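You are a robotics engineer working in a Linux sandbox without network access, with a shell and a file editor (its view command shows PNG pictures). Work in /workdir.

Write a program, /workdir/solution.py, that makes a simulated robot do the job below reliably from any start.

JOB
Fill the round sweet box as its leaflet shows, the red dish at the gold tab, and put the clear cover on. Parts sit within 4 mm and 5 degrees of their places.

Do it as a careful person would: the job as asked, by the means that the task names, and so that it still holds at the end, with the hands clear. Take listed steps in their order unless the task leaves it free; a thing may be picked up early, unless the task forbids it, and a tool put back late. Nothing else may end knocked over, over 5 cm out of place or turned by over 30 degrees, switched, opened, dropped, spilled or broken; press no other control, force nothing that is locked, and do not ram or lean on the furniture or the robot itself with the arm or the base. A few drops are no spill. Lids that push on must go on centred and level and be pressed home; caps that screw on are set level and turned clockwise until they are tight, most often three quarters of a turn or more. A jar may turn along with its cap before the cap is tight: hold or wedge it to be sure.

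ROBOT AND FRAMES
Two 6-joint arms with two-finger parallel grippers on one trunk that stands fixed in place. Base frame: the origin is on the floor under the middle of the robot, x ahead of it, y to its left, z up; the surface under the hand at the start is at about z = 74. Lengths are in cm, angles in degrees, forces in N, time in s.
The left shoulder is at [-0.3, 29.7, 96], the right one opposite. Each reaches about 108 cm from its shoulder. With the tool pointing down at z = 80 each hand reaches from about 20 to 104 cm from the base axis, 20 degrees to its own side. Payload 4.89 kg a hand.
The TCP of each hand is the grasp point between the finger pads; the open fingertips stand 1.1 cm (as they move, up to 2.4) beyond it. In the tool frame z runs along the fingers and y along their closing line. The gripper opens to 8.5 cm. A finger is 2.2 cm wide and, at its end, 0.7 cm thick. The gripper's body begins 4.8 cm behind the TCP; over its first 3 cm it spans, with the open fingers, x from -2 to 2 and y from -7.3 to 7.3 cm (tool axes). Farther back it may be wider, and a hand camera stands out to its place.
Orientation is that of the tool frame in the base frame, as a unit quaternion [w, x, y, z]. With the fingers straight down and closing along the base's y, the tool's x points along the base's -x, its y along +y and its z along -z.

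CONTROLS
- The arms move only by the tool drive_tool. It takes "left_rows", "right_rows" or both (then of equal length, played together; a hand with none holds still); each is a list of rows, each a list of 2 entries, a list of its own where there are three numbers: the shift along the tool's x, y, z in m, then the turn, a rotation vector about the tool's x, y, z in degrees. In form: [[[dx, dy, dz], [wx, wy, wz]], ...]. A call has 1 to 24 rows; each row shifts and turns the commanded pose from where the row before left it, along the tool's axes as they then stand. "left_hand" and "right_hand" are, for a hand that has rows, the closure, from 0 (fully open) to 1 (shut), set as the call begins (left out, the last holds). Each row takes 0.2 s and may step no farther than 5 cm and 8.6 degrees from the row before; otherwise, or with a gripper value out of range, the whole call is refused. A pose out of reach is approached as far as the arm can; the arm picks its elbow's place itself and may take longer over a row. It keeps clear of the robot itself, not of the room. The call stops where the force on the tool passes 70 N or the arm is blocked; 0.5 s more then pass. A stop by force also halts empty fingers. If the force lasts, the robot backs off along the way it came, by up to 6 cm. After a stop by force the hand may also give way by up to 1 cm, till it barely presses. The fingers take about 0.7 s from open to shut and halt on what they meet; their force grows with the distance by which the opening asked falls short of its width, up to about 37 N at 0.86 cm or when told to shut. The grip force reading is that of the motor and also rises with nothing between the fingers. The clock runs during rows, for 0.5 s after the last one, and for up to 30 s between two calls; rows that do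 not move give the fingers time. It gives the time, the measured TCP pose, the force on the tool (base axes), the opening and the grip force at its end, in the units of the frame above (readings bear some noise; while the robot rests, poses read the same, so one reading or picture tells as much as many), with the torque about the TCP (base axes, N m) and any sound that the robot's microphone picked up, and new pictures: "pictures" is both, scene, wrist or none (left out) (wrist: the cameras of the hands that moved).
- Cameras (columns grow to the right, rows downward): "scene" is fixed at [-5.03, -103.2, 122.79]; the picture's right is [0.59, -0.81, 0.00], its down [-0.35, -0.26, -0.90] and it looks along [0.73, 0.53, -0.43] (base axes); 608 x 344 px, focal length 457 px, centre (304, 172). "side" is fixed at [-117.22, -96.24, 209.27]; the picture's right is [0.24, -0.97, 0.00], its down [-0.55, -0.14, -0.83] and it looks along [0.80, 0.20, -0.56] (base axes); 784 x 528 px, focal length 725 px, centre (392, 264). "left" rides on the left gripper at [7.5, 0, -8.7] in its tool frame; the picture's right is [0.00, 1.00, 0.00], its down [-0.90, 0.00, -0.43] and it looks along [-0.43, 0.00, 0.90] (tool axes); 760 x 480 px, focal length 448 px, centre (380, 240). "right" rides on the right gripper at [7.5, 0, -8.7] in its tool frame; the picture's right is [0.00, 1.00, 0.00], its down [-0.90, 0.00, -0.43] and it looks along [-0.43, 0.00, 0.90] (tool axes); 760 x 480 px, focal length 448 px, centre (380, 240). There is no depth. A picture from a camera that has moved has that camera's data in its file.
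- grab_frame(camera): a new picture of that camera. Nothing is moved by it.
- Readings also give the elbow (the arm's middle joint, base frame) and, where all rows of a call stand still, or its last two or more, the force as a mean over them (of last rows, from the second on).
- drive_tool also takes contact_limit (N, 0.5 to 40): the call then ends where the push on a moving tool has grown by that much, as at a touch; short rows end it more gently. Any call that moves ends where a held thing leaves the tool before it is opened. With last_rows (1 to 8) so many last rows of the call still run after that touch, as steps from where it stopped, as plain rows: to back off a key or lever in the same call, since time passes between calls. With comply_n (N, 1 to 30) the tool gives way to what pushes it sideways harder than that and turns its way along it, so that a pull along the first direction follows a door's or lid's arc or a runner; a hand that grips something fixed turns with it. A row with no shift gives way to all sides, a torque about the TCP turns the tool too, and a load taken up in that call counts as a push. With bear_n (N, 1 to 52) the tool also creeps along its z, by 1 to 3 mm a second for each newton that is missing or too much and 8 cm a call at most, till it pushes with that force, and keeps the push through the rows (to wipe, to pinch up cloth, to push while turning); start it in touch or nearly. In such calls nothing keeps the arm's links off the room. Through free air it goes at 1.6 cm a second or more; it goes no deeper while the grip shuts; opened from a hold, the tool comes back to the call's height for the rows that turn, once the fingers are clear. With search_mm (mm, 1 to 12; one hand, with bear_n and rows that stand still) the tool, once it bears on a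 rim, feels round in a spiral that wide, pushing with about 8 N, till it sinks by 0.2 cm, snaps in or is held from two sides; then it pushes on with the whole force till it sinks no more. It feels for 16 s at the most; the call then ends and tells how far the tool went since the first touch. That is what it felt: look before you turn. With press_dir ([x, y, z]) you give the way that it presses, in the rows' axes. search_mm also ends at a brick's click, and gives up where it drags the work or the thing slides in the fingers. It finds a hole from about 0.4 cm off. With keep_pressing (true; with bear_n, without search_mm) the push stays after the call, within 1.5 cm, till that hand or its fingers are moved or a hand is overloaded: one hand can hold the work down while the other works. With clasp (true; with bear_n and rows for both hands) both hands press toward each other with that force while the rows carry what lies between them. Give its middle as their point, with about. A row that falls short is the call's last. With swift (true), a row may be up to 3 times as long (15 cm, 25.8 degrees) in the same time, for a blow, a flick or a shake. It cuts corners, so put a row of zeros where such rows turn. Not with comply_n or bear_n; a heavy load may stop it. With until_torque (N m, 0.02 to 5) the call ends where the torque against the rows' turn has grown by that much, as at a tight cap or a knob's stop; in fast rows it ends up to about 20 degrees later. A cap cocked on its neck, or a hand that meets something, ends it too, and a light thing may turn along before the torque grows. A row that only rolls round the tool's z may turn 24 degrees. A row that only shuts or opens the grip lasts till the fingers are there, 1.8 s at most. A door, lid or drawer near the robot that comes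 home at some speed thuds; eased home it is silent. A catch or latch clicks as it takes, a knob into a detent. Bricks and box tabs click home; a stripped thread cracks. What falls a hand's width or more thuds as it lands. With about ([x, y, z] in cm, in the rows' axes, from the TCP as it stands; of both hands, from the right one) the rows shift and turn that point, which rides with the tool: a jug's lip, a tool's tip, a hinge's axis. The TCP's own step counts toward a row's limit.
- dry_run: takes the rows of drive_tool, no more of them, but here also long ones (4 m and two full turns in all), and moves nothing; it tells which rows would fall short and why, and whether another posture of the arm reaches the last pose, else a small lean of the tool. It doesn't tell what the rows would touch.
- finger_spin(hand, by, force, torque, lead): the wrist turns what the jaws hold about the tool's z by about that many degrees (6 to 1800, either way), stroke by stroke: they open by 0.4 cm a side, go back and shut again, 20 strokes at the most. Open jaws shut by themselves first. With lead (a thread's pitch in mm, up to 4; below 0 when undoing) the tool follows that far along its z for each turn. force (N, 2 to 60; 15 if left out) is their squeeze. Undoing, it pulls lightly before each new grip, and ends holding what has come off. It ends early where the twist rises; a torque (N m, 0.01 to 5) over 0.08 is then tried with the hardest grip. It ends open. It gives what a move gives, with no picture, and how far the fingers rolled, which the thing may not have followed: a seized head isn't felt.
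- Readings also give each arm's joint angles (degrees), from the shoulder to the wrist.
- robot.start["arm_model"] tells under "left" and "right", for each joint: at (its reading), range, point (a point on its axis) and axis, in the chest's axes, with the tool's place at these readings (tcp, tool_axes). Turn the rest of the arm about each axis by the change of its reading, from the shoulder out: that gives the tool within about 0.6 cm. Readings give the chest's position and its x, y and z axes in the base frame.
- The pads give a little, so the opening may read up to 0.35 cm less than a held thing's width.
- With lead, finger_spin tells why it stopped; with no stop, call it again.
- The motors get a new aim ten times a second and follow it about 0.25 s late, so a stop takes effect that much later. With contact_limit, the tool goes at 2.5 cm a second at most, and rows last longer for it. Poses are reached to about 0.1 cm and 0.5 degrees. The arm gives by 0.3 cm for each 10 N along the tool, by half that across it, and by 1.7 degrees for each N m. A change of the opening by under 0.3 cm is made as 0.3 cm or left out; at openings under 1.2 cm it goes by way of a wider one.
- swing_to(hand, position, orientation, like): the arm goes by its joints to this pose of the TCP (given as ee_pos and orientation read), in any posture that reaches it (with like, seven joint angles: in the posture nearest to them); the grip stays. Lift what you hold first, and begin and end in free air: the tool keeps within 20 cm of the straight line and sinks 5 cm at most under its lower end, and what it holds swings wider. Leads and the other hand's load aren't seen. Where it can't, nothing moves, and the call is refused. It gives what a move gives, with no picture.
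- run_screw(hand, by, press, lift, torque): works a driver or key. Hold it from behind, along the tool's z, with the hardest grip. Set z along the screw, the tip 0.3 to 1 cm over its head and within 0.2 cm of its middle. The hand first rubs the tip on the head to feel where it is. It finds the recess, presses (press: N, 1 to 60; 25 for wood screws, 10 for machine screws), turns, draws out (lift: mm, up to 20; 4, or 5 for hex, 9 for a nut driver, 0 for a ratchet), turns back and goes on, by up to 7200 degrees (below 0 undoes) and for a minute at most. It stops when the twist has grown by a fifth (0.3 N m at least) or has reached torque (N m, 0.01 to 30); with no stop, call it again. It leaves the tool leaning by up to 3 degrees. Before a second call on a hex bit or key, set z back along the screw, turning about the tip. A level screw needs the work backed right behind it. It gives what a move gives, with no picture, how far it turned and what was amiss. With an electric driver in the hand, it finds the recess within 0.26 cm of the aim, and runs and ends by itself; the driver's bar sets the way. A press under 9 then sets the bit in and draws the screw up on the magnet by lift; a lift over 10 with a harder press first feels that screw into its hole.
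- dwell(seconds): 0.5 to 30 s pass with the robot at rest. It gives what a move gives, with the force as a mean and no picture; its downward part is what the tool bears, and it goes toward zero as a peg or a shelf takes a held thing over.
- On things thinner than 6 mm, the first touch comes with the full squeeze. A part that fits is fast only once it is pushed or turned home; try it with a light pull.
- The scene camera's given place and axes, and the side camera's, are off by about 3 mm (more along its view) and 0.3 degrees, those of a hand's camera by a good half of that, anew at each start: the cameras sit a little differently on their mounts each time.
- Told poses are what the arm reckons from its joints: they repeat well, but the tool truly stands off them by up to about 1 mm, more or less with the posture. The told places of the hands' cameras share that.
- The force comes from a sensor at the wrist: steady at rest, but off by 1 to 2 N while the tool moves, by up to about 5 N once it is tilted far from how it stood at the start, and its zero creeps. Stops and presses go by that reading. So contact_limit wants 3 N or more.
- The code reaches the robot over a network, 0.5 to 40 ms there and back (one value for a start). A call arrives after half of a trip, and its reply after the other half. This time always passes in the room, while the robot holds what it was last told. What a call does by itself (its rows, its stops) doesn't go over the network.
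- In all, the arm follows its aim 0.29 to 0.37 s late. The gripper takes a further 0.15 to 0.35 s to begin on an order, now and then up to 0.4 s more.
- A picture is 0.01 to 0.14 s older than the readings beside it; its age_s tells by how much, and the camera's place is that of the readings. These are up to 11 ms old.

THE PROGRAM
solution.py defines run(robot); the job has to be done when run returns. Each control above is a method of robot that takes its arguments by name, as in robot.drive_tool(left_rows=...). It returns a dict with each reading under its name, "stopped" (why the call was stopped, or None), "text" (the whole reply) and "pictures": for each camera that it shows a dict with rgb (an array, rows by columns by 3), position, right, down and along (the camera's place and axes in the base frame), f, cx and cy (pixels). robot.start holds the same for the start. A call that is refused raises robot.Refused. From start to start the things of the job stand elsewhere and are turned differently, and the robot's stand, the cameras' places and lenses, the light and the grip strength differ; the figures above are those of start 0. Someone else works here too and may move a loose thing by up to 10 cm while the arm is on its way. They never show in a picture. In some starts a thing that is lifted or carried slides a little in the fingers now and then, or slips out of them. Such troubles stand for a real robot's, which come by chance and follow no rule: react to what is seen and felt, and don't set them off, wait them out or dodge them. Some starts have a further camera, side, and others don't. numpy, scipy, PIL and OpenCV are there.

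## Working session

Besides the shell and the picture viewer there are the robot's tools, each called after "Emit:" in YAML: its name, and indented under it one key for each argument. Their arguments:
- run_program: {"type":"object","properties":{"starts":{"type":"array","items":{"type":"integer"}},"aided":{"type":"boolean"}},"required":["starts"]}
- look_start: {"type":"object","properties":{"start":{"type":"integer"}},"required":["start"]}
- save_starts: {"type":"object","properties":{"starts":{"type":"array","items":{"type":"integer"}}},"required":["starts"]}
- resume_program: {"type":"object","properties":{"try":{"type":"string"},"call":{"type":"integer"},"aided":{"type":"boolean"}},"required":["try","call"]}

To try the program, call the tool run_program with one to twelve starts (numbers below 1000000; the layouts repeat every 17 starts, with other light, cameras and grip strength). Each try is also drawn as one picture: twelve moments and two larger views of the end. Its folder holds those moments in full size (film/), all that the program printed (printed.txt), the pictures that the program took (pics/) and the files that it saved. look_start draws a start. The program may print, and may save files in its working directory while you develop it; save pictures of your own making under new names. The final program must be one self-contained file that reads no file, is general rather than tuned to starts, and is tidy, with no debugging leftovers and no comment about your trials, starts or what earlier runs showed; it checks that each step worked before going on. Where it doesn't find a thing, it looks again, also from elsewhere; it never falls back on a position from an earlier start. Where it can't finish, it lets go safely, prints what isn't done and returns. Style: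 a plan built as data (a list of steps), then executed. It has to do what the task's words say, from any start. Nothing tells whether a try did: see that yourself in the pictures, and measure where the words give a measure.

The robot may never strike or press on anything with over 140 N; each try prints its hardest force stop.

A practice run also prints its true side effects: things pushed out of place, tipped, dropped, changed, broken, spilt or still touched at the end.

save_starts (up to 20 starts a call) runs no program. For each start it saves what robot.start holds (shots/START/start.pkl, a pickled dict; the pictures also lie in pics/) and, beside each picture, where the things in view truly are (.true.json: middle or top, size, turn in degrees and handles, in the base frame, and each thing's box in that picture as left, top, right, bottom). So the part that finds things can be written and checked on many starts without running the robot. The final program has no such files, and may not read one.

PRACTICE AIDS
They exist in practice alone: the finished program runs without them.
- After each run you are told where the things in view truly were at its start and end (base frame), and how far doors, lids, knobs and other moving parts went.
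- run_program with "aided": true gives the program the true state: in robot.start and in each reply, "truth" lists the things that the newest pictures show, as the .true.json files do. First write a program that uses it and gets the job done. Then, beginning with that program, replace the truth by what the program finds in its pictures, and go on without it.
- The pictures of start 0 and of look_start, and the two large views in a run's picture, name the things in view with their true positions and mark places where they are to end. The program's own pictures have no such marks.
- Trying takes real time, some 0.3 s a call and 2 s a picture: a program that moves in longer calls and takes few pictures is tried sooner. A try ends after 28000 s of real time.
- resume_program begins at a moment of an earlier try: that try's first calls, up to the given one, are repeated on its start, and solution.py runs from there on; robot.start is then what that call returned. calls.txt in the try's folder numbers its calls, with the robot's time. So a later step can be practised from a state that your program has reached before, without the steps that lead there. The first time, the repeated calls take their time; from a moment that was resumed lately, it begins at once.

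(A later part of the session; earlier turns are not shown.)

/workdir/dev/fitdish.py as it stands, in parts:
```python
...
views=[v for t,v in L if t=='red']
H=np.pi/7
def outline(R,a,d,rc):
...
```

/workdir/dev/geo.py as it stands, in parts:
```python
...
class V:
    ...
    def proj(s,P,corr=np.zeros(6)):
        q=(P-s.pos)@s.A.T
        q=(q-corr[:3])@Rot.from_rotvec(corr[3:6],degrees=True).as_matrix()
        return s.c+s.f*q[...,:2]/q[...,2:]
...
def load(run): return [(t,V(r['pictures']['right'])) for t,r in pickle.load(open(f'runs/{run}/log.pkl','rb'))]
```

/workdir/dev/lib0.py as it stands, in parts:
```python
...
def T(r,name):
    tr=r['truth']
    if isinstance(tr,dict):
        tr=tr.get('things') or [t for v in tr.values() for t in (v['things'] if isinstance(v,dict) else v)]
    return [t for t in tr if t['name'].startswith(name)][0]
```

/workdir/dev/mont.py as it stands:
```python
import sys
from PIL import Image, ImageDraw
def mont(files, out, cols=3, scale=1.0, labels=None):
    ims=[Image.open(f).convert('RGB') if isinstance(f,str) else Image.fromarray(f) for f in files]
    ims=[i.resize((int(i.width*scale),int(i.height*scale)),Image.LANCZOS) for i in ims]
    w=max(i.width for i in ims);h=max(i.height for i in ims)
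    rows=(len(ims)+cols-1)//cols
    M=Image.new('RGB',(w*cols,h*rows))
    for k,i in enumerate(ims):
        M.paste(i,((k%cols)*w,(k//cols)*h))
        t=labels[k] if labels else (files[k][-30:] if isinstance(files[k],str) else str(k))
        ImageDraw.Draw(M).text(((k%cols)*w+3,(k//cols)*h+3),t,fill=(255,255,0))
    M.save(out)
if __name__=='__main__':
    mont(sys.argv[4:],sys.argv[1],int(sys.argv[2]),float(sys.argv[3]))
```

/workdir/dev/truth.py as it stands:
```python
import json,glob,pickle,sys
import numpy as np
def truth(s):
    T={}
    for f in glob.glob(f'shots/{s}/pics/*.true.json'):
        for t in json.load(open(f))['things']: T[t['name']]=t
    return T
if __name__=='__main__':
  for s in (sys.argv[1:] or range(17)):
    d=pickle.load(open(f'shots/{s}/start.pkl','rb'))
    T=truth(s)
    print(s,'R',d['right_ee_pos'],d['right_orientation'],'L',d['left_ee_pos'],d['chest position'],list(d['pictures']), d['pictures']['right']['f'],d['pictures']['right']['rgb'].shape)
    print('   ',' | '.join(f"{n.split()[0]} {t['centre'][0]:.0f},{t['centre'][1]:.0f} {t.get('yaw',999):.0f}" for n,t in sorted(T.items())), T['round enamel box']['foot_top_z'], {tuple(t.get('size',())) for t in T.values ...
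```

```bash
cd /workdir; cat runs/004_start0/printed.txt | sed 's/ q \[.*\]//' | grep -v '^left_\|^chest\|elbow\|joint'; ls runs/004_start0/pics/*.png
```

```text
go t 2.2 cmd [ 52. -44.  80.] 0 err [-0.05  0.04  0.02] [ 0.    0.34 -0.11] F [-0.7, 0.4, -1.2] gap 8.51 0.1 None
grip t 3.2 cmd [ 52. -44.  80.] 0 err [-0.03  0.01  0.02] [ 0.    0.11 -0.11] F [-0.7, -0.3, -1.4] gap 8.51 0.1 None
go t 4.2 cmd [ 52.  -44.   77.5] 0 err [0.01 0.   0.04] [ 0.    0.11 -0.11] F [-0.7, 0.6, 0.4] gap 8.51 0.1 None
go t 7.2 cmd [ 52.  -44.   74.5] 0 err [-0.04  0.    0.53] [ 0.    0.11 -0.11] F [0.2, 0.6, 0.1] gap 8.51 0.3 stopped in row 12 (right hand): the force on the tool changed by as much as was asked; the commanded pose now lies on the row's line, as far along as the tool got
['chest position: [-0.01, 0.01, 95.99]', 'chest axes: [[1.0, 0.0, 0.0], [0.0, 1.0, 0.0], [0.0, 0.0, 1.0]]', "stopped in row 12 (right hand): the force on the tool changed by as much as was asked; the commanded pose now lies on the row's line, as far along as the tool got"]
still t 9.2 cmd [ 52.  -44.   74.5] 0 err [-0.05  0.    0.53] [ 0.    0.11 -0.11] F [-0.1, 0.1, -0.5] gap 8.51 0.5 None
go t 10.0 cmd [ 52. -44.  79.] 0 err [0.05 0.02 0.  ] [ 0.    0.   -0.11] F [-0.1, -0.1, -1.2] gap 8.51 0.1 None
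grip t 11.4 cmd [ 52. -44.  79.] 0 err [0.04 0.04 0.02] [ 0.    0.   -0.11] F [-0.1, 0.3, -1.1] gap 7.24 0.1 None
go t 12.2 cmd [ 52.  -44.   77.5] 0 err [0.06 0.04 0.04] [ 0.    0.   -0.11] F [-0.2, -0.5, -0.6] gap 7.24 0.1 None
go t 14.8 cmd [ 52.  -44.   74.5] 0 err [0.02 0.01 1.01] [ 0.    0.11 -0.11] F [-0.7, -0.2, 0.1] gap 7.24 0.6 stopped in row 10 (right hand): the force on the tool changed by as much as was asked; the commanded pose now lies on the row's line, as far along as the tool got
['chest position: [-0.01, 0.01, 95.99]', 'chest axes: [[1.0, 0.0, 0.0], [0.0, 1.0, 0.0], [0.0, 0.0, 1.0]]', "stopped in row 10 (right hand): the force on the tool changed by as much as was asked; the commanded pose now lies on the row's line, as far along as the tool got"]
still t 16.8 cmd [ 52.  -44.   74.5] 0 err [0.02 0.01 1.01] [ 0.    0.   -0.11] F [-1.2, -0.4, -0.5] gap 7.24 0.1 None
go t 17.6 cmd [ 52. -44.  79.] 0 err [ 0.01 -0.01 -0.01] [ 0.    0.   -0.11] F [-0.7, 0.2, -1.2] gap 7.24 0.1 None
grip t 18.9 cmd [ 52. -44.  79.] 0 err [-0.01  0.    0.01] [ 0.    0.   -0.11] F [-0.3, -0.5, -1.1] gap 5.63 0.1 None
go t 19.8 cmd [ 52.  -44.   77.5] 0 err [0.03 0.   0.01] [ 0.    0.   -0.11] F [-1.2, -0.3, -0.4] gap 5.63 0.0 None
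go t 21.9 cmd [ 52.  -44.   74.5] 0 err [ 0.   -0.02  1.42] [ 0.    0.11 -0.11] F [-0.2, -0.2, -0.1] gap 5.63 0.0 stopped in row 8 (right hand): the force on the tool changed by as much as was asked; the commanded pose now lies on the row's line, as far along as the tool got
['chest position: [-0.01, 0.01, 95.99]', 'chest axes: [[1.0, 0.0, 0.0], [0.0, 1.0, 0.0], [0.0, 0.0, 1.0]]', "stopped in row 8 (right hand): the force on the tool changed by as much as was asked; the commanded pose now lies on the row's line, as far along as the tool got"]
still t 23.9 cmd [ 52.  -44.   74.5] 0 err [ 0.01 -0.02  1.42] [ 0.    0.   -0.11] F [-0.7, -0.1, -0.2] gap 5.63 0.1 None
go t 24.8 cmd [ 52. -44.  79.] 0 err [ 0.    0.   -0.01] [ 0.    0.   -0.11] F [-0.3, -0.4, -1.7] gap 5.63 0.0 None
grip t 26.1 cmd [ 52. -44.  79.] 0 err [-0.01  0.01  0.  ] [ 0.    0.   -0.11] F [-0.6, -0.1, -1.4] gap 3.43 0.1 None
go t 26.9 cmd [ 52.  -44.   77.5] 0 err [0.03 0.01 0.01] [ 0.    0.   -0.11] F [-1.3, -0.5, 0.4] gap 3.41 0.0 None
go t 28.9 cmd [ 52.  -44.   74.5] 0 err [0.01 0.01 1.76] [ 0.    0.   -0.11] F [-0.8, 0.0, -0.4] gap 3.43 0.2 stopped in row 7 (right hand): the force on the tool changed by as much as was asked; the commanded pose now lies on the row's line, as far along as the tool got
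['chest position: [-0.01, 0.01, 95.99]', 'chest axes: [[1.0, 0.0, 0.0], [0.0, 1.0, 0.0], [0.0, 0.0, 1.0]]', "stopped in row 7 (right hand): the force on the tool changed by as much as was asked; the commanded pose now lies on the row's line, as far along as the tool got"]
still t 31.0 cmd [ 52.  -44.   74.5] 0 err [0.01 0.02 1.76] [ 0.    0.   -0.11] F [-0.8, -0.1, -1.1] gap 3.43 0.1 None
go t 31.8 cmd [ 52. -44.  79.] 0 err [ 0.01  0.03 -0.01] [ 0.    0.   -0.11] F [-0.9, -0.3, -1.4] gap 3.43 0.2 None
grip t 33.2 cmd [ 52. -44.  79.] 0 err [0.   0.04 0.01] [ 0.    0.   -0.11] F [-1.1, -0.2, -1.6] gap 1.72 0.0 None
go t 34.0 cmd [ 52.  -44.   77.5] 0 err [ 0.    0.02 -0.02] [ 0.    0.   -0.11] F [-1.3, 0.8, -0.7] gap 1.72 0.0 None
go t 35.8 cmd [ 52.  -44.   74.5] 0 err [-0.02  0.02  1.86] [ 0.    0.   -0.11] F [-0.2, 0.5, -0.2] gap 1.72 0.1 stopped in row 7 (right hand): the force on the tool changed by as much as was asked; the commanded pose now lies on the row's line, as far along as the tool got
['chest position: [-0.01, 0.01, 95.99]', 'chest axes: [[1.0, 0.0, 0.0], [0.0, 1.0, 0.0], [0.0, 0.0, 1.0]]', "stopped in row 7 (right hand): the force on the tool changed by as much as was asked; the commanded pose now lies on the row's line, as far along as the tool got"]
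still t 37.8 cmd [ 52.  -44.   74.5] 0 err [-0.02  0.02  1.87] [ 0.    0.   -0.11] F [-0.1, 0.0, -0.6] gap 1.72 0.0 None
go t 38.6 cmd [ 52. -44.  79.] 0 err [ 0.01 -0.02  0.02] [ 0.   -0.11 -0.11] F [-0.1, -0.1, -1.7] gap 1.72 0.1 None
grip t 40.4 cmd [ 52. -44.  79.] 0 err [0.   0.   0.03] [ 0.    0.   -0.11] F [-0.1, 0.5, -1.3] gap 7.72 0.0 None
go t 43.2 cmd [ 41.67 -49.31  82.  ] -84.1 err [-0.06  0.02 -0.05] [ 0.01 -0.16 -0.11] F [-0.8, -0.1, -1.2] gap 7.72 0.1 None
go t 45.4 cmd [ 41.67 -49.31  78.1 ] -84.1 err [-0.03 -0.02 -0.05] [ 0.09 -0.08 -0.04] F [-1.1, -0.5, -0.9] gap 7.72 0.1 None
grip t 47.4 cmd [ 41.67 -49.31  78.1 ] -84.1 err [-0.02 -0.02 -0.03] [ 0.09 -0.08 -0.04] F [-1.1, -0.1, -0.7] gap 5.57 36.4 None
go t 48.4 cmd [ 41.67 -49.31  83.  ] -84.1 err [ 0.01 -0.03 -0.02] [ 0.09 -0.08 -0.04] F [0.0, -0.3, -1.6] gap 5.57 36.5 None
time: 48.4
right_ee_pos: [41.68, -49.34, 82.98]
right_orientation: [0.0, 0.67, 0.743, 0.001]
right_ft_force: [0.0, -0.3, -1.6]
right_ft_torque: [0.04, 0.0, 0.0]
right_finger_gap: 5.57
right_grasp_force: 36.5
go t 52.7 cmd [ 66.49 -60.43  83.  ] 45.7 err [-0.02 -0.03 -0.02] [ 0.09 -0.21  0.1 ] F [-1.0, -0.7, -1.6] gap 5.57 36.6 None
go t 53.5 cmd [ 66.49 -60.43  80.8 ] 45.7 err [-0.05 -0.02 -0.02] [ 0.09 -0.21  0.1 ] F [0.0, -0.5, -1.7] gap 5.57 36.8 None
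go t 55.6 cmd [ 66.49 -60.43  78.3 ] 45.7 err [0.05 0.   1.1 ] [ 0.09 -0.21  0.1 ] F [-1.4, 0.2, -2.3] gap 5.57 36.9 stopped in row 8 (right hand): the force on the tool changed by as much as was asked; the commanded pose now lies on the row's line, as far along as the tool got
time: 55.6
right_ee_pos: [66.54, -60.43, 79.4]
right_orientation: [0.002, -0.389, 0.921, 0.0]
right_ft_force: [-1.4, 0.2, -2.3]
right_ft_torque: [-0.03, -0.23, -0.01]
right_finger_gap: 5.57
right_grasp_force: 36.9
stopped in row 8 (right hand): the force on the tool changed by as much as was asked; the commanded pose now lies on the row's line, as far along as the tool got
go t 56.5 cmd [ 66.49 -60.43  79.05] 45.7 err [ 0.03 -0.03  0.1 ] [ 0.13 -0.32  0.2 ] F [2.2, 1.5, -0.5] gap 5.57 35.9 None
go t 58.6 cmd [ 66.85 -60.78  79.05] 45.7 err [-0.25  0.22 -0.03] [ 0.26 -0.02  0.1 ] F [0.2, 0.2, -1.7] gap 5.57 36.6 stopped in row 8 (right hand): the force on the tool changed by as much as was asked; the commanded pose now lies on the row's line, as far along as the tool got
[ 0.35784637 -0.34920764] [ 0.1055665  -0.12914217] {'name': 'round enamel box', 'centre': [62.7, -56.5, 75.1], 'size': [21.2, 23.0, 2.3], 'yaw': 46.0, 'tilt': 0, 'foot_top_z': [74.0, 76.3]} {'name': 'red sweet dish', 'centre': [66.6, -60.6, 76.9], 'size': [7.3, 5.6, 3.8], 'yaw': 46.0, 'tilt': 0, 'foot_top_z': [75.0, 78.8]}
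go t 59.4 cmd [ 66.49 -60.43  79.05] 45.7 err [ 0.04 -0.02  0.04] [ 0.13 -0.32  0.2 ] F [2.2, -0.2, -1.7] gap 5.57 36.8 None
go t 62.1 cmd [ 66.14 -60.08  79.05] 45.7 err [ 0.14 -0.2   0.08] [ 0.03 -0.36 -0.16] F [-0.5, 0.1, -0.7] gap 5.57 36.5 stopped in row 11 (right hand): the force on the tool changed by as much as was asked; the commanded pose now lies on the row's line, as far along as the tool got
[-0.35784637  0.34920764] [-0.2144335   0.15085783] {'name': 'round enamel box', 'centre': [62.5, -56.5, 75.1], 'size': [21.2, 23.0, 2.3], 'yaw': 45.0, 'tilt': 0, 'foot_top_z': [74.0, 76.3]} {'name': 'red sweet dish', 'centre': [66.3, -60.3, 77.0], 'size': [7.3, 5.6, 3.8], 'yaw': 46.0, 'tilt': 1, 'foot_top_z': [75.0, 78.9]}
go t 62.9 cmd [ 66.49 -60.43  79.05] 45.7 err [ 0.02  0.03 -0.05] [ 0.03 -0.36 -0.16] F [-0.3, 0.6, -0.8] gap 5.57 36.7 None
go t 64.6 cmd [ 66.84 -60.07  79.05] 45.7 err [-0.28 -0.29 -0.07] [ 0.03 -0.36 -0.16] F [-0.7, -0.4, -0.9] gap 5.57 35.6 stopped in row 6 (right hand): the force on the tool changed by as much as was asked; the commanded pose now lies on the row's line, as far along as the tool got
[0.34920764 0.35784637] [0.0655665  0.07085783] {'name': 'round enamel box', 'centre': [62.5, -56.5, 75.1], 'size': [21.2, 23.0, 2.3], 'yaw': 45.0, 'tilt': 0, 'foot_top_z': [74.0, 76.3]} {'name': 'red sweet dish', 'centre': [66.6, -60.4, 76.8], 'size': [7.3, 5.6, 3.8], 'yaw': 46.0, 'tilt': 1, 'foot_top_z': [74.9, 78.8]}
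go t 65.4 cmd [ 66.49 -60.43  79.05] 45.7 err [-0.01  0.01  0.  ] [ 0.03 -0.36 -0.16] F [0.0, 0.2, -1.5] gap 5.57 36.0 None
go t 67.9 cmd [ 66.15 -60.79  79.05] 45.7 err [0.15 0.16 0.01] [ 0.19 -0.17 -0.31] F [-0.9, 0.5, -1.6] gap 5.57 36.6 stopped in row 10 (right hand): the force on the tool changed by as much as was asked; the commanded pose now lies on the row's line, as far along as the tool got
[-0.34920764 -0.35784637] [-0.1944335  -0.19914217] {'name': 'round enamel box', 'centre': [62.4, -56.6, 75.1], 'size': [21.2, 23.0, 2.3], 'yaw': 45.0, 'tilt': 0, 'foot_top_z': [74.0, 76.3]} {'name': 'red sweet dish', 'centre': [66.3, -60.7, 76.9], 'size': [7.3, 5.6, 3.8], 'yaw': 46.0, 'tilt': 0, 'foot_top_z': [75.0, 78.8]}
go t 68.7 cmd [ 66.49 -60.43  79.05] 45.7 err [ 0.01 -0.02 -0.03] [ 0.    0.   -0.31] F [-1.9, -1.8, -1.3] gap 5.57 36.1 None
go t 70.5 cmd [ 66.49 -60.43  78.3 ] 45.7 err [-0.01 -0.04  0.46] [ 0.04 -0.11 -0.31] F [-0.7, -0.4, 0.1] gap 5.57 36.4 stopped in row 6 (right hand): the force on the tool changed by as much as was asked; the commanded pose now lies on the row's line, as far along as the tool got
grip t 72.3 cmd [ 66.48 -60.47  78.76] 45.7 err [ 0.07  0.05 -0.02] [ 0.04 -0.11 -0.16] F [-0.4, -0.6, -1.0] gap 6.2 0.1 None
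go t 73.3 cmd [ 66.48 -60.47  83.76] 45.7 err [0.07 0.05 0.01] [ 0.04 -0.11 -0.31] F [-0.4, 0.2, -2.6] gap 6.2 0.1 None
{'name': 'round enamel box', 'centre': [62.4, -56.6, 75.1], 'size': [21.2, 23.0, 2.3], 'yaw': 45.0, 'tilt': 0, 'foot_top_z': [74.0, 76.3]} {'name': 'red sweet dish', 'centre': [66.5, -60.5, 76.6], 'size': [7.3, 5.6, 3.8], 'yaw': 45.0, 'tilt': 0, 'foot_top_z': [74.7, 78.5]}
runs/004_start0/pics/000_left.png
runs/004_start0/pics/000_right.png
runs/004_start0/pics/000_scene.png
runs/004_start0/pics/000_side.png
runs/004_start0/pics/004_right.png
runs/004_start0/pics/013_right.png
runs/004_start0/pics/021_right.png
runs/004_start0/pics/029_right.png
runs/004_start0/pics/038_right.png
runs/004_start0/pics/046_right.png
runs/004_start0/pics/048_right.png
runs/004_start0/pics/051_right.png
runs/004_start0/pics/053_right.png
runs/004_start0/pics/056_right.png
runs/004_start0/pics/058_right.png
runs/004_start0/pics/060_right.png
runs/004_start0/pics/064_right.png
runs/004_start0/pics/067_right.png
runs/004_start0/pics/071_right.png
runs/004_start0/pics/074_right.png
runs/004_start0/pics/079_right.png
runs/004_start0/pics/081_right.png
```

```bash
cd /workdir; P=runs/004_start0/pics; python3 dev/mont.py dev/m1.png 3 .83 $P/{046,048,051,053,056,058,060,079,081}_right.png
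```

```text
(no output)
```

View /workdir/dev/m1.png

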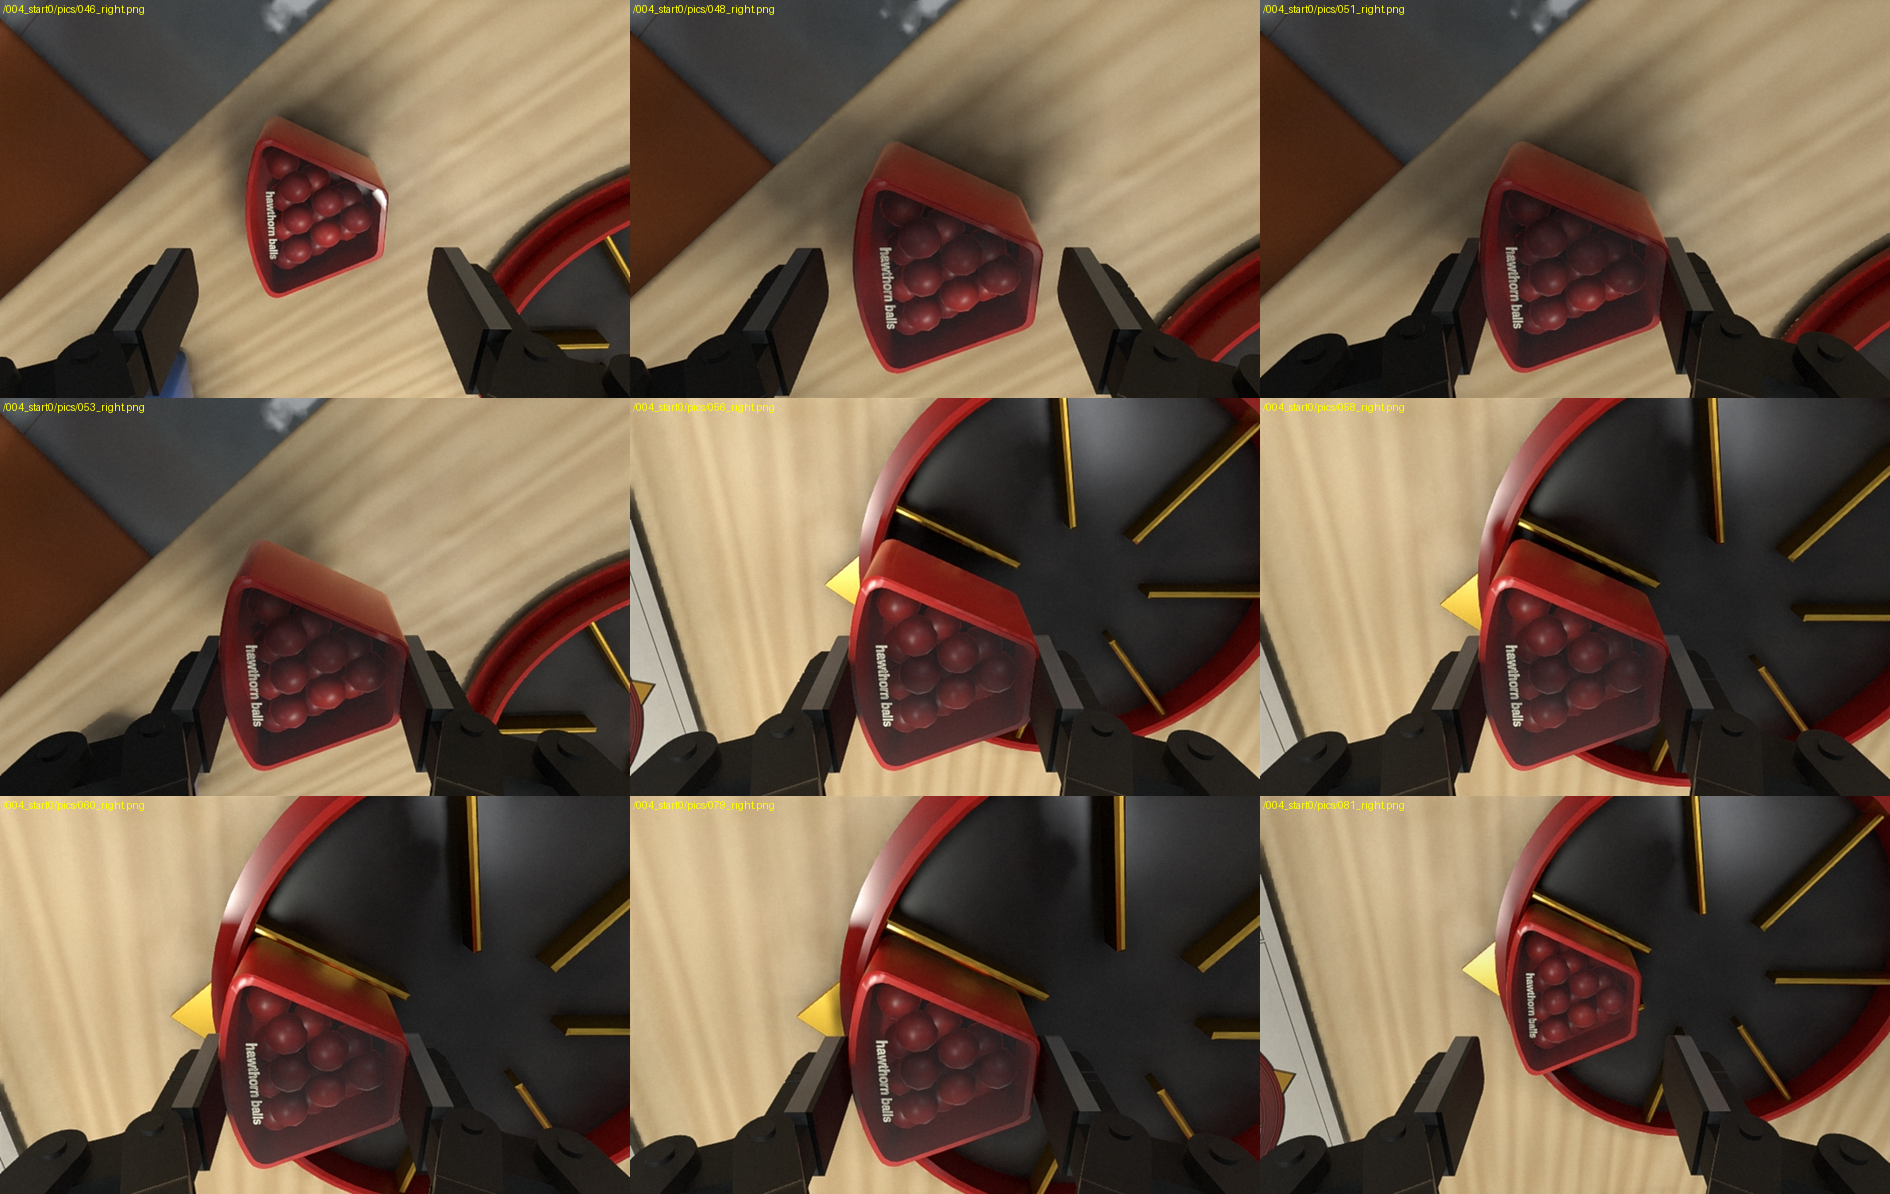

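```bash
cd /workdir; cat > dev/fitpot.py <<'E'
import sys; sys.path.insert(0,'dev')
from geo import *
from mont import mont
L=load('003_start0')
corr=np.array([0.052,0.177,-0.04,0.117,0.125,0.055])
def draw(v,c,circles,half,k):
    m=v.proj(np.array([c[0],c[1],np.mean([z for r,z in circles])]),corr).astype(int)
    im=cv2.resize(v.rgb,None,fx=k,fy=k,interpolation=cv2.INTER_CUBIC)
    a=np.linspace(0,2*np.pi,60)
    for r,z in circles:
        for p in v.proj(np.stack([c[0]+r*np.cos(a),c[1]+r*np.sin(a),a*0+z],1),corr): cv2.circle(im,(int((p[0]+.5)*k),int((p[1]+.5)*k)),1,(0,0,255),-1)
    return im[max(0,(m[1]-half))*k:(m[1]+half)*k,max(0,m[0]-half)*k:(m[0]+half)*k]
def fit(views,x,circles,Ls_list=(4,3,2,2)):
    # circles: list of (r,z,side) side: 1 near only, -1 far only, 0 all
    x=np.array(list(x)+[q for c in circles for q in c[:2]],float); x0=x.copy()
    a=np.linspace(0,2*np.pi,90); N=np.stack([np.cos(a),np.sin(a),0*a],1); T=np.cross([0,0,1],N)
    pts=lambda x,i: np.array([x[0],x[1],x[3+2*i]])+N*x[2+2*i]
    for Ls in Ls_list:
        obs=[]
        for v in views:
            f=cv2.GaussianBlur(v.rgb.astype(np.float32),(0,0),.7)
            for i,c in enumerate(circles):
                P=pts(x,i); uv=v.proj(P,corr); t=v.proj(P+T*.05,corr)-uv; t/=np.linalg.norm(t,axis=1)[:,None]; n=np.stack([t[:,1],-t[:,0]],1)
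                ok=(((v.pos-P)*N).sum(1)*c[2]>=0)&~((uv[:,1]>295)&(np.abs(uv[:,0]-380)>150))&(uv[:,1]>5)&(uv[:,1]<475)
                s=np.arange(-Ls-1,Ls+1.01,.1); q=(uv[:,None]+s[None,:,None]*n[:,None]).astype(np.float32)
                pr=cv2.remap(f,q[...,0],q[...,1],cv2.INTER_CUBIC)
                g=np.linalg.norm(np.gradient(cv2.GaussianBlur(pr,(0,0),sigmaX=4,sigmaY=.01),axis=1),axis=2)
                g[:,np.abs(s)>Ls]=-1e9; j=g.argmax(1); ok&=np.abs(s[j])<Ls-.1
                obs.append((v,i,ok,(uv+s[j][:,None]*n)[ok],n[ok]))
        r=least_squares(lambda x:np.concatenate([((v.proj(pts(x,i)[ok],corr)-tg)*n).sum(1) for v,i,ok,tg,n in obs]+[(x-x0)/.5]),x,loss='cauchy',f_scale=.7); x=r.x
    print(x.round(2),np.median(np.abs(r.fun)))
    return x[:2],x[2:].reshape(-1,2)
pv=[v for t,v in L if t=='pot']
c,ci=fit(pv,[91.5,-20.15],[(3.2,77.3,-1),(.8,79.25,-1),(3.1,74.1,1),(.8,77.5,1)],(6,4,3,2,2))
ims=[draw(v,c,ci,100,3) for v in pv]
cv=[v for t,v in L if t=='cover']
c,ci=fit(cv,[45.8,-78.05],[(10.3,74.3,0),(10.0,74.2,0),(1.3,82.4,-1),(1.5,80.3,1),(10.1,79.7,-1)],(4,3,2,2))
ims+=[draw(cv[1],c,ci[2:4],100,3),draw(cv[0],c,ci[2:4],100,3),draw(cv[1],c,ci,300,1),draw(cv[0],c,ci,300,1)]
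mont(ims,'dev/a.png',3)
E
python3 dev/fitpot.py
```

```text
[ 91.5  -20.24   3.2   77.41   0.87  79.22   3.2   74.46   0.8   77.62] 0.29478399270008837
[ 45.81 -78.02  10.39  74.34   9.97  74.34   1.28  82.6    1.6   80.26
  10.24  79.93] 0.2901551426348036
```

View /workdir/dev/a.png

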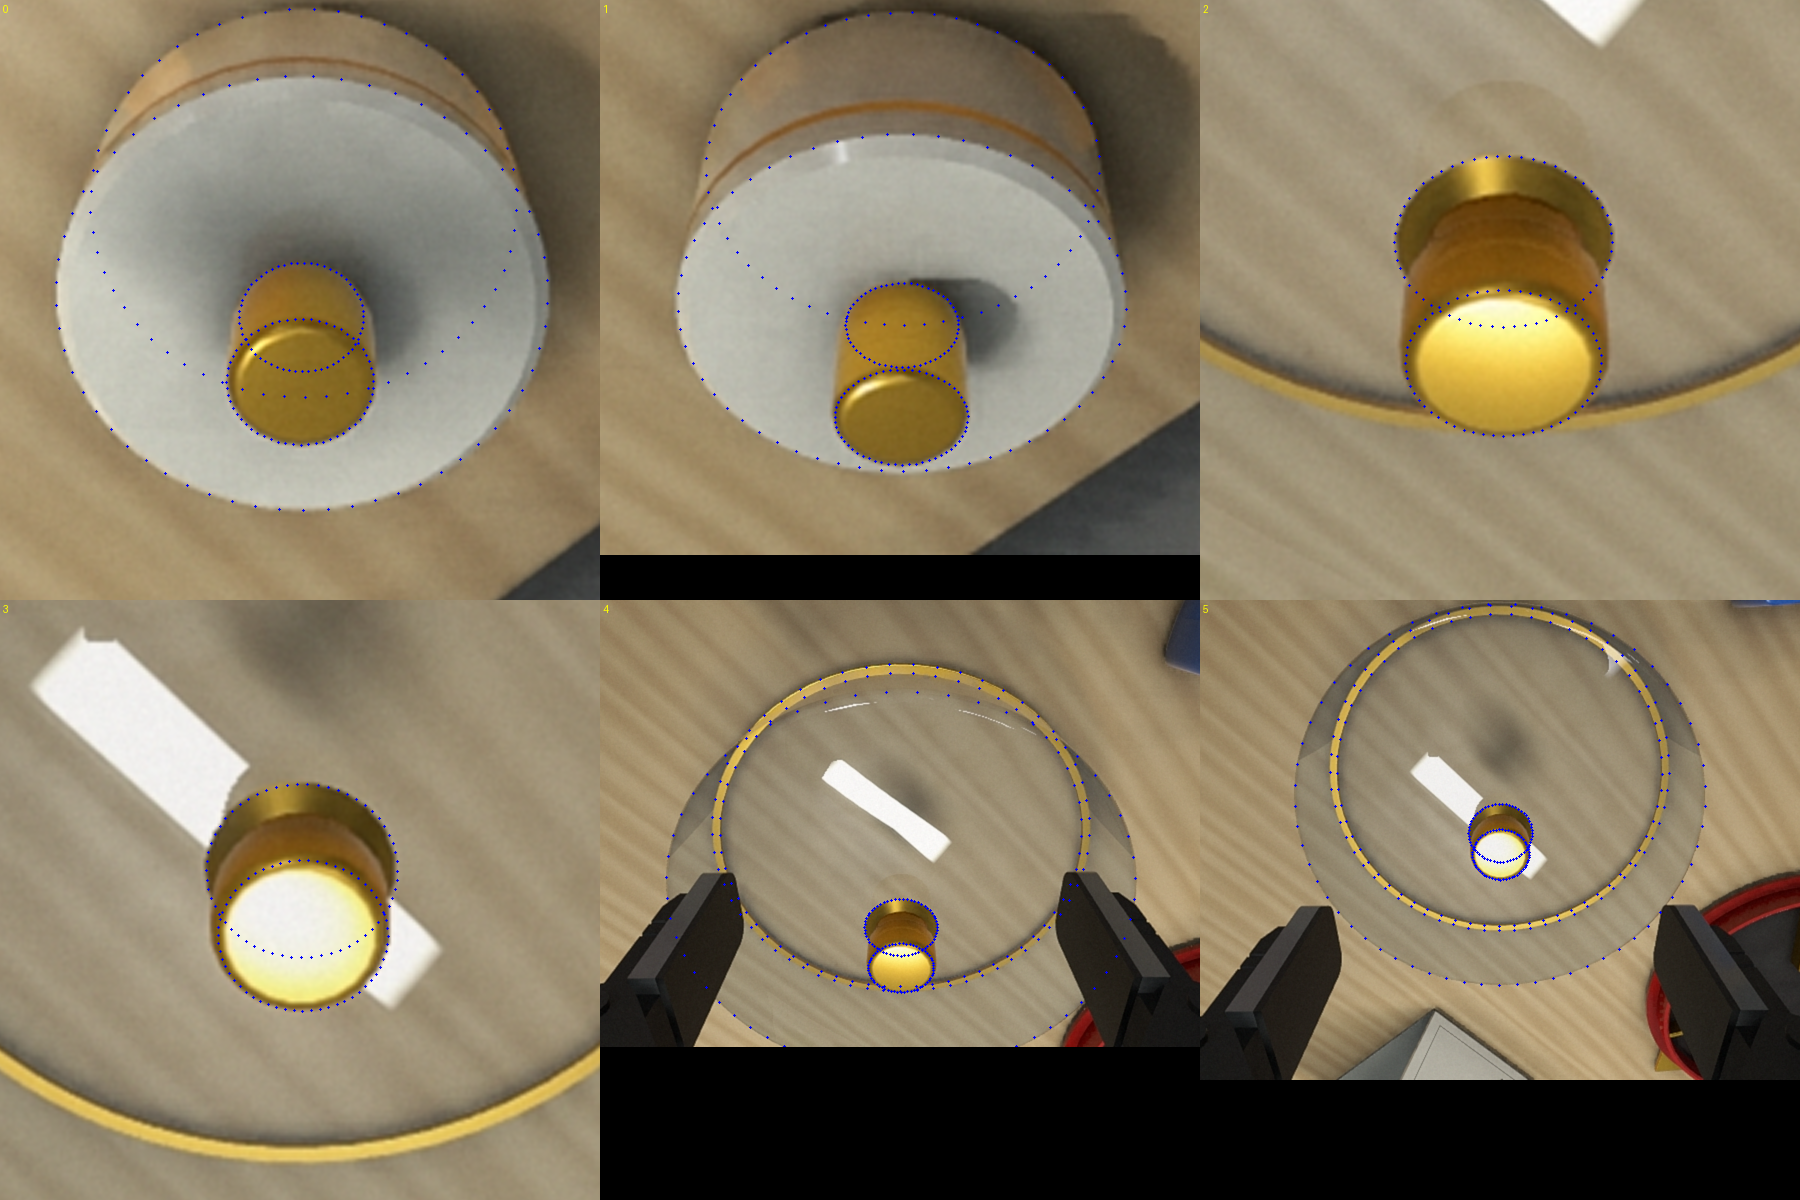

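Emit:
save_starts:
  starts: [17,18,21,22,24,27,30,31,34,35,38,39,41,44,47,48,51,52,55,58]

```text
shots/17: start.pkl, pics/000_scene.true.json, pics/000_right.true.json, pics/000_left.true.json, pics/000_side.true.json
shots/18: start.pkl, pics/000_scene.true.json, pics/000_right.true.json, pics/000_left.true.json, pics/000_side.true.json
shots/21: start.pkl, pics/000_scene.true.json, pics/000_right.true.json, pics/000_left.true.json, pics/000_side.true.json
shots/22: start.pkl, pics/000_scene.true.json, pics/000_right.true.json, pics/000_left.true.json, pics/000_side.true.json
shots/24: start.pkl, pics/000_scene.true.json, pics/000_right.true.json, pics/000_left.true.json, pics/000_side.true.json
shots/27: start.pkl, pics/000_scene.true.json, pics/000_right.true.json, pics/000_left.true.json, pics/000_side.true.json
shots/30: start.pkl, pics/000_scene.true.json, pics/000_right.true.json, pics/000_left.true.json, pics/000_side.true.json
shots/31: start.pkl, pics/000_scene.true.json, pics/000_right.true.json, pics/000_left.true.json, pics/000_side.true.json
shots/34: start.pkl, pics/000_scene.true.json, pics/000_right.true.json, pics/000_left.true.json, pics/000_side.true.json
shots/35: start.pkl, pics/000_scene.true.json, pics/000_right.true.json, pics/000_left.true.json, pics/000_side.true.json
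shots/38: start.pkl, pics/000_scene.true.json, pics/000_right.true.json, pics/000_left.true.json, pics/000_side.true.json
shots/39: start.pkl, pics/000_scene.true.json, pics/000_right.true.json, pics/000_left.true.json, pics/000_side.true.json
shots/41: start.pkl, pics/000_scene.true.json, pics/000_right.true.json, pics/000_left.true.json, pics/000_side.true.json
shots/44: start.pkl, pics/000_scene.true.json, pics/000_right.true.json, pics/000_left.true.json, pics/000_side.true.json
shots/47: start.pkl, pics/000_scene.true.json, pics/000_right.true.json, pics/000_left.true.json, pics/000_side.true.json
shots/48: start.pkl, pics/000_scene.true.json, pics/000_right.true.json, pics/000_left.true.json, pics/000_side.true.json
shots/51: start.pkl, pics/000_scene.true.json, pics/000_right.true.json, pics/000_left.true.json, pics/000_side.true.json
shots/52: start.pkl, pics/000_scene.true.json, pics/000_right.true.json, pics/000_left.true.json, pics/000_side.true.json
shots/55: start.pkl, pics/000_scene.true.json, pics/000_right.true.json, pics/000_left.true.json, pics/000_side.true.json
shots/58: start.pkl, pics/000_scene.true.json, pics/000_right.true.json, pics/000_left.true.json, pics/000_side.true.json
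```

```bash
cd /workdir; cat > dev/colors.py <<'E'
import sys,os; sys.path.insert(0,'dev')
from geo import *
from truth import truth
exec(open('dev/fitdish.py').read().split('names=')[0].split('H=np.pi/7')[1].join(['H=np.pi/7','']))
P0,N0=outline(9.04,3.5,.145,.67); P0=P0-[6.27,0]
cols=dict(red=(0,0,255),orange=(0,140,255),yellow=(0,220,220),green=(0,180,0),blue=(255,80,0),purple=(160,0,130),pink=(200,130,255))
plot=np.full((900,1800,3),255,np.uint8)
def put(k,ch,col,r=1):
    for c in ch: cv2.circle(plot,(int(k*900+330+c[0]*220),int(480-c[1]*170)),r,col,-1)
for s in sorted(map(int,os.listdir('shots'))):
    d=pickle.load(open(f'shots/{s}/start.pkl','rb')); T=truth(s)
    for cam in ('right','left'):
        v=V(d['pictures'][cam]); f=cv2.GaussianBlur(v.rgb.astype(np.float32),(0,0),.8)+6
        ch=np.stack([np.log(f[...,0]/f[...,1]),np.log(f[...,2]/f[...,1])],-1)
        w=(ch[...,0]>0.02)&(ch[...,0]<.4)&(ch[...,1]<-.12)&(ch[...,1]>-.7)&(f[...,1]>70)
        wood=np.median(ch[w],0)
        if cam=='right': print(s,wood.round(2),np.median(f[w],0).round(), np.percentile(ch[w]-wood,[2,98],axis=0).round(2).ravel(),end=' | ' if s%2 else '\n')
        put(0,[wood],(0,0,0),3)
        for n,t in T.items():
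            if 'dish' not in n: continue
            a=np.radians(t['yaw']-90); Rm=np.array([[np.cos(a),np.sin(a)],[-np.sin(a),np.cos(a)]])
            P=(P0-N0*.3)@Rm+t['centre'][:2]; uv=v.proj(np.hstack([P,np.full((len(P),1),77.5)]))[::4].round().astype(int)
            ok=(uv[:,0]>0)&(uv[:,0]<760)&(uv[:,1]>0)&(uv[:,1]<480)&~((uv[:,1]>295)&(np.abs(uv[:,0]-380)>150))
            c=ch[uv[ok,1],uv[ok,0]]
            put(0,c,cols[n.split()[0]]); put(1,c-wood,cols[n.split()[0]])
for k in (0,1):
    for x in np.arange(-1.5,2.6,.5): cv2.line(plot,(int(k*900+330+x*220),0),(int(k*900+330+x*220),900),(200,200,200) if x else (0,0,0))
for y in np.arange(-2.5,2.6,.5): cv2.line(plot,(0,int(480-y*170)),(1800,int(480-y*170)),(200,200,200) if y else (0,0,0))
cv2.imwrite('dev/a.png',plot)
E
python3 dev/colors.py; python3 dev/truth.py 17 34 51 18 35 52 | cut -c1-230
```

```text
0 [ 0.12 -0.26] [177. 157. 122.] [-0.05 -0.2   0.05  0.07]
1 [ 0.18 -0.23] [155. 131. 105.] [-0.05 -0.27  0.06  0.09] | 2 [ 0.1  -0.22] [168. 153. 122.] [-0.05 -0.14  0.04  0.09]
3 [ 0.09 -0.2 ] [180. 165. 135.] [-0.05 -0.19  0.04  0.08] | 4 [ 0.07 -0.21] [141. 132. 107.] [-0.03 -0.21  0.05  0.05]
5 [ 0.11 -0.2 ] [233. 210. 172.] [-0.05 -0.15  0.05  0.07] | 6 [ 0.1  -0.24] [149. 135. 107.] [-0.05 -0.08  0.04  0.09]
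7 [ 0.19 -0.31] [186. 154. 113.] [-0.06 -0.11  0.04  0.1 ] | 8 [ 0.11 -0.24] [159. 142. 113.] [-0.05 -0.05  0.04  0.08]
9 [ 0.14 -0.28] [155. 136. 105.] [-0.06 -0.2   0.04  0.1 ] | 10 [ 0.17 -0.27] [170. 143. 109.] [-0.06 -0.15  0.05  0.1 ]
11 [ 0.16 -0.28] [166. 142. 106.] [-0.05 -0.05  0.04  0.08] | 12 [ 0.13 -0.23] [143. 126. 100.] [-0.05 -0.21  0.04  0.09]
13 [ 0.11 -0.25] [224. 199. 156.] [-0.04 -0.14  0.07  0.06] | 14 [ 0.12 -0.28] [163. 144. 108.] [-0.05 -0.11  0.06  0.07]
15 [ 0.12 -0.28] [186. 165. 126.] [-0.05 -0.07  0.04  0.09] | 16 [ 0.18 -0.29] [173. 145. 108.] [-0.05 -0.06  0.05  0.07]
17 [ 0.17 -0.22] [234. 198. 160.] [-0.05 -0.15  0.04  0.07] | 18 [ 0.12 -0.22] [186. 165. 132.] [-0.05 -0.18  0.06  0.07]
21 [ 0.13 -0.25] [139. 122.  95.] [-0.05 -0.18  0.04  0.09] | 22 [ 0.08 -0.19] [162. 150. 124.] [-0.04 -0.27  0.07  0.06]
24 [ 0.11 -0.25] [151. 137. 108.] [-0.05 -0.05  0.04  0.09]
27 [ 0.16 -0.25] [160. 136. 107.] [-0.05 -0.21  0.06  0.09] | 30 [ 0.11 -0.25] [163. 145. 113.] [-0.05 -0.21  0.06  0.07]
31 [ 0.14 -0.23] [180. 155. 124.] [-0.05 -0.21  0.05  0.08] | 34 [ 0.11 -0.21] [206. 184. 149.] [-0.04 -0.12  0.05  0.06]
35 [ 0.09 -0.23] [161. 146. 117.] [-0.05 -0.3   0.09  0.08] | 38 [ 0.09 -0.19] [233. 212. 176.] [-0.04 -0.25  0.04  0.07]
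39 [ 0.14 -0.22] [140. 122.  98.] [-0.06 -0.14  0.05  0.09] | 41 [ 0.14 -0.24] [184. 160. 127.] [-0.05 -0.14  0.05  0.07] | 44 [ 0.14 -0.24] [164. 143. 113.] [-0.05 -0.05  0.04  0.08]
47 [ 0.08 -0.21] [165. 152. 123.] [-0.04 -0.25  0.06  0.07] | 48 [ 0.13 -0.23] [167. 147. 116.] [-0.04 -0.1   0.05  0.07]
51 [ 0.13 -0.2 ] [147. 130. 106.] [-0.05 -0.18  0.05  0.07] | 52 [ 0.14 -0.24] [140. 123.  98.] [-0.06 -0.17  0.05  0.1 ]
55 [ 0.13 -0.2 ] [152. 135. 112.] [-0.05 -0.27  0.06  0.08] | 58 [ 0.12 -0.27] [163. 144. 109.] [-0.05 -0.14  0.06  0.07]
17 R [43.14, -56.13, 101.91] [0.0, 0.0, 1.0, -0.001] L [55.77, -5.45, 104.35] [0.0, -0.0, 96.0] ['scene', 'right', 'left', 'side'] 448.5 (480, 760, 3)
    blue 33,-63 -21 | clear 46,-78 -133 | green 66,-30 129 | orange 79,-19 33 | pink 79,-40 -81 | purple 93,-38 97 | red 42,-49 -84 | round 63,-56 46 | white 92,-20 107 | yellow 88,-48 91 [74.0, 76.3] {(6.4, 6.4, 5.3), (7.3, 5.6, 
34 R [47.04, -43.96, 103.4] [0.001, 0.001, 1.0, -0.001] L [56.04, -0.83, 103.68] [-0.01, -0.01, 96.0] ['scene', 'right', 'left', 'side'] 448.5 (480, 760, 3)
    blue 33,-63 -21 | clear 46,-78 -133 | green 66,-30 129 | orange 79,-19 33 | pink 79,-40 -81 | purple 93,-38 97 | red 42,-49 -84 | round 63,-57 46 | white 92,-20 107 | yellow 88,-48 91 [74.0, 76.3] {(6.4, 6.4, 5.3), (7.3, 5.6, 
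51 R [48.53, -53.73, 98.23] [0.0, 0.0, 1.0, 0.0] L [56.0, -1.51, 100.01] [0.01, 0.01, 96.0] ['scene', 'right', 'left', 'side'] 448.5 (480, 760, 3)
    blue 33,-63 -21 | clear 46,-78 -133 | green 66,-30 129 | orange 79,-19 33 | pink 79,-40 -81 | purple 93,-38 97 | red 42,-49 -84 | round 63,-56 46 | white 92,-20 107 | yellow 88,-48 91 [74.0, 76.3] {(6.4, 6.4, 5.3), (7.3, 5.6, 
18 R [40.45, -45.51, 102.38] [0.0, -0.001, 1.0, 0.0] L [46.89, -7.04, 105.91] [-0.01, -0.01, 95.99] ['scene', 'right', 'left', 'side'] 448.5 (480, 760, 3)
    blue 32,-64 -15 | clear 47,-76 -133 | green 63,-31 56 | orange 80,-30 111 | pink 71,-39 43 | purple 95,-35 -13 | red 37,-55 -34 | round 63,-55 -136 | white 83,-17 11 | yellow 84,-41 -24 [74.0, 76.3] {(6.4, 6.4, 5.3), (7.3, 5.6
35 R [51.19, -57.35, 104.53] [0.0, -0.001, 1.0, 0.0] L [46.85, -7.27, 102.04] [0.0, -0.01, 96.01] ['scene', 'right', 'left', 'side'] 448.5 (480, 760, 3)
    blue 32,-64 -15 | clear 47,-76 -133 | green 63,-31 56 | orange 80,-30 111 | pink 71,-39 43 | purple 95,-35 -13 | red 37,-55 -34 | round 63,-55 -136 | sweet 85,-73 -127 | white 83,-17 11 | yellow 84,-41 -24 [74.0, 76.3] {(6.4, 
52 R [44.67, -62.05, 99.98] [0.0, 0.0, 1.0, 0.0] L [56.1, -0.9, 107.15] [0.01, -0.0, 95.99] ['scene', 'right', 'left', 'side'] 448.5 (480, 760, 3)
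    blue 32,-64 -15 | clear 47,-76 -133 | green 63,-31 56 | orange 80,-30 111 | pink 71,-39 43 | purple 95,-35 -13 | red 37,-55 -34 | round 63,-55 -136 | sweet 85,-73 -127 | white 83,-17 11 | yellow 84,-41 -24 [74.0, 76.3] {(6.4, 
```

View /workdir/dev/a.png

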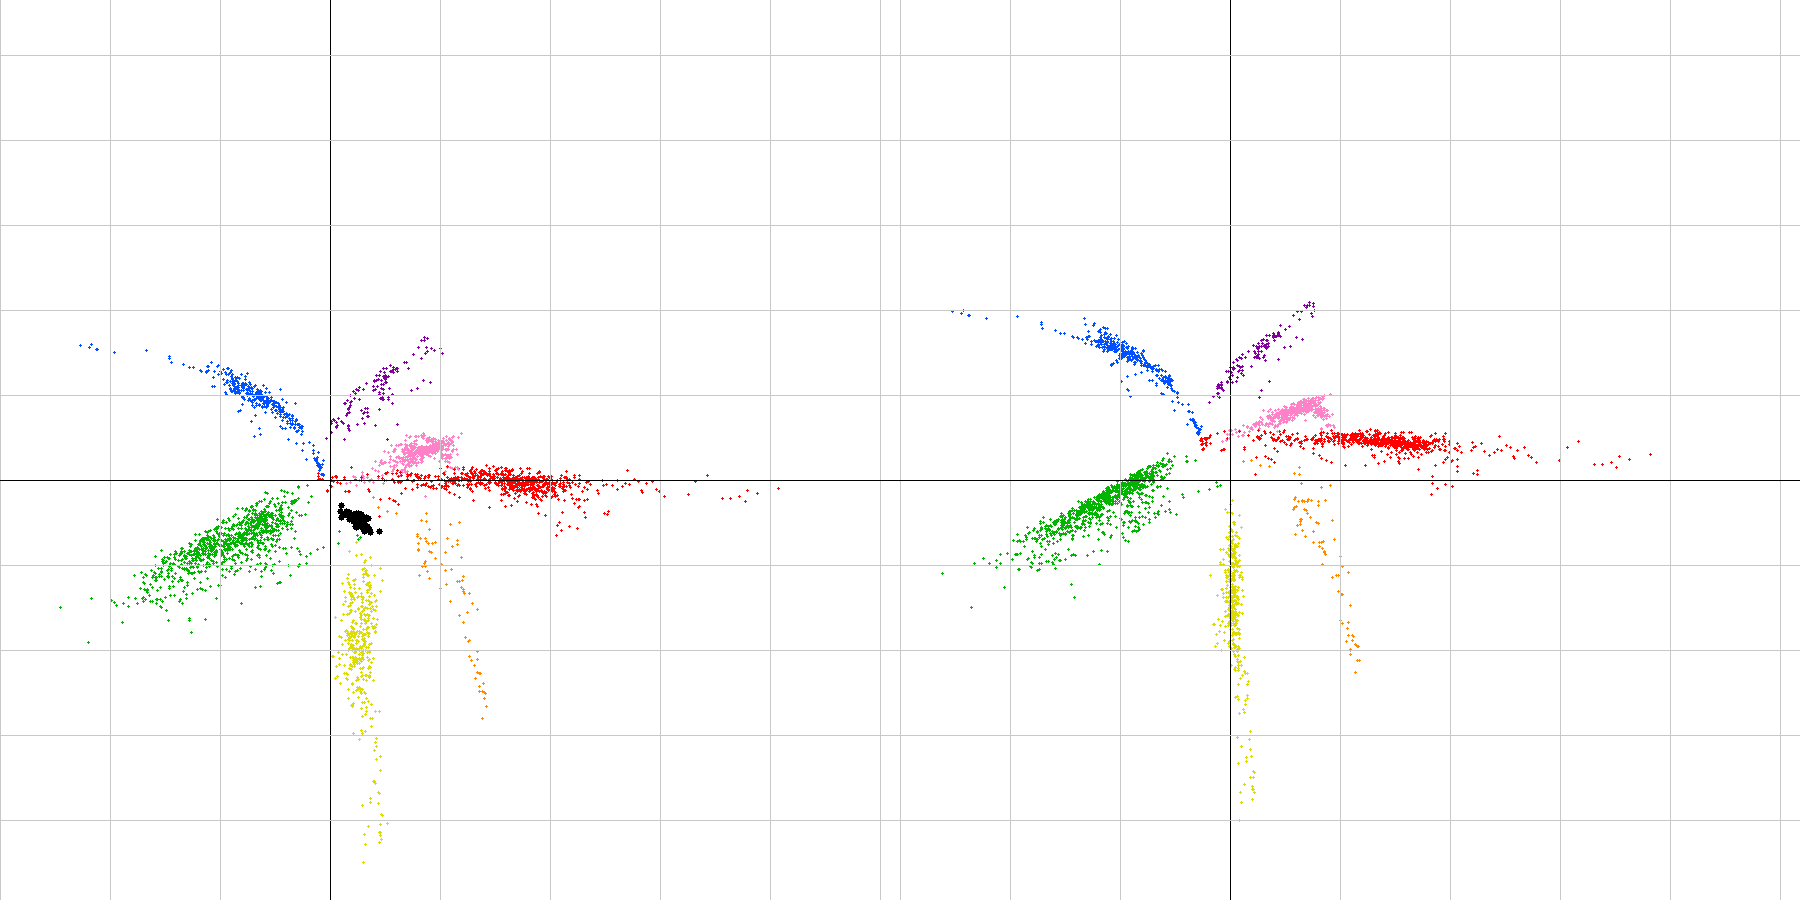

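```bash
cd /workdir; cat > dev/leaf.py <<'E'
import sys,os; sys.path.insert(0,'dev')
from geo import *
from truth import truth
from mont import mont
ims=[];lab=[]
for s in sorted(map(int,os.listdir('shots'))):
    d=pickle.load(open(f'shots/{s}/start.pkl','rb')); T=truth(s)
    b=np.array(T['round enamel box']['centre'][:2])
    n=np.array([.707,-.707]); u=np.array([.707,.707])
    c=np.array([*(b+n*30-u*2),86]); up=np.array([*(n*.57),.82]); nor=np.array([*(-n*.82),.57])
    best=None
    for cam in ('scene','side'):
        if cam not in d['pictures']: continue
        v=V(d['pictures'][cam]); r=v.pos-c; q=v.f/np.linalg.norm(r)*(r@nor/np.linalg.norm(r))
        A,B=np.meshgrid(np.linspace(27,-27,310),np.linspace(19,-19,220))
        uv=v.proj(c+A[...,None]*np.array([*u,0])+B[...,None]*up).astype(np.float32)
        im=cv2.remap(v.rgb,uv[...,0],uv[...,1],cv2.INTER_CUBIC)
        q*=(cv2.cvtColor(im,cv2.COLOR_RGB2HSV)[40:180,50:260,1]>110).mean()
        if best is None or q>best[0]: best=(q,im)
    ims.append(best[1]);lab.append(str(s))
mont(ims[:36],'dev/a.png',6,1,lab)
E
python3 dev/leaf.py
```

```text
(no output)
```

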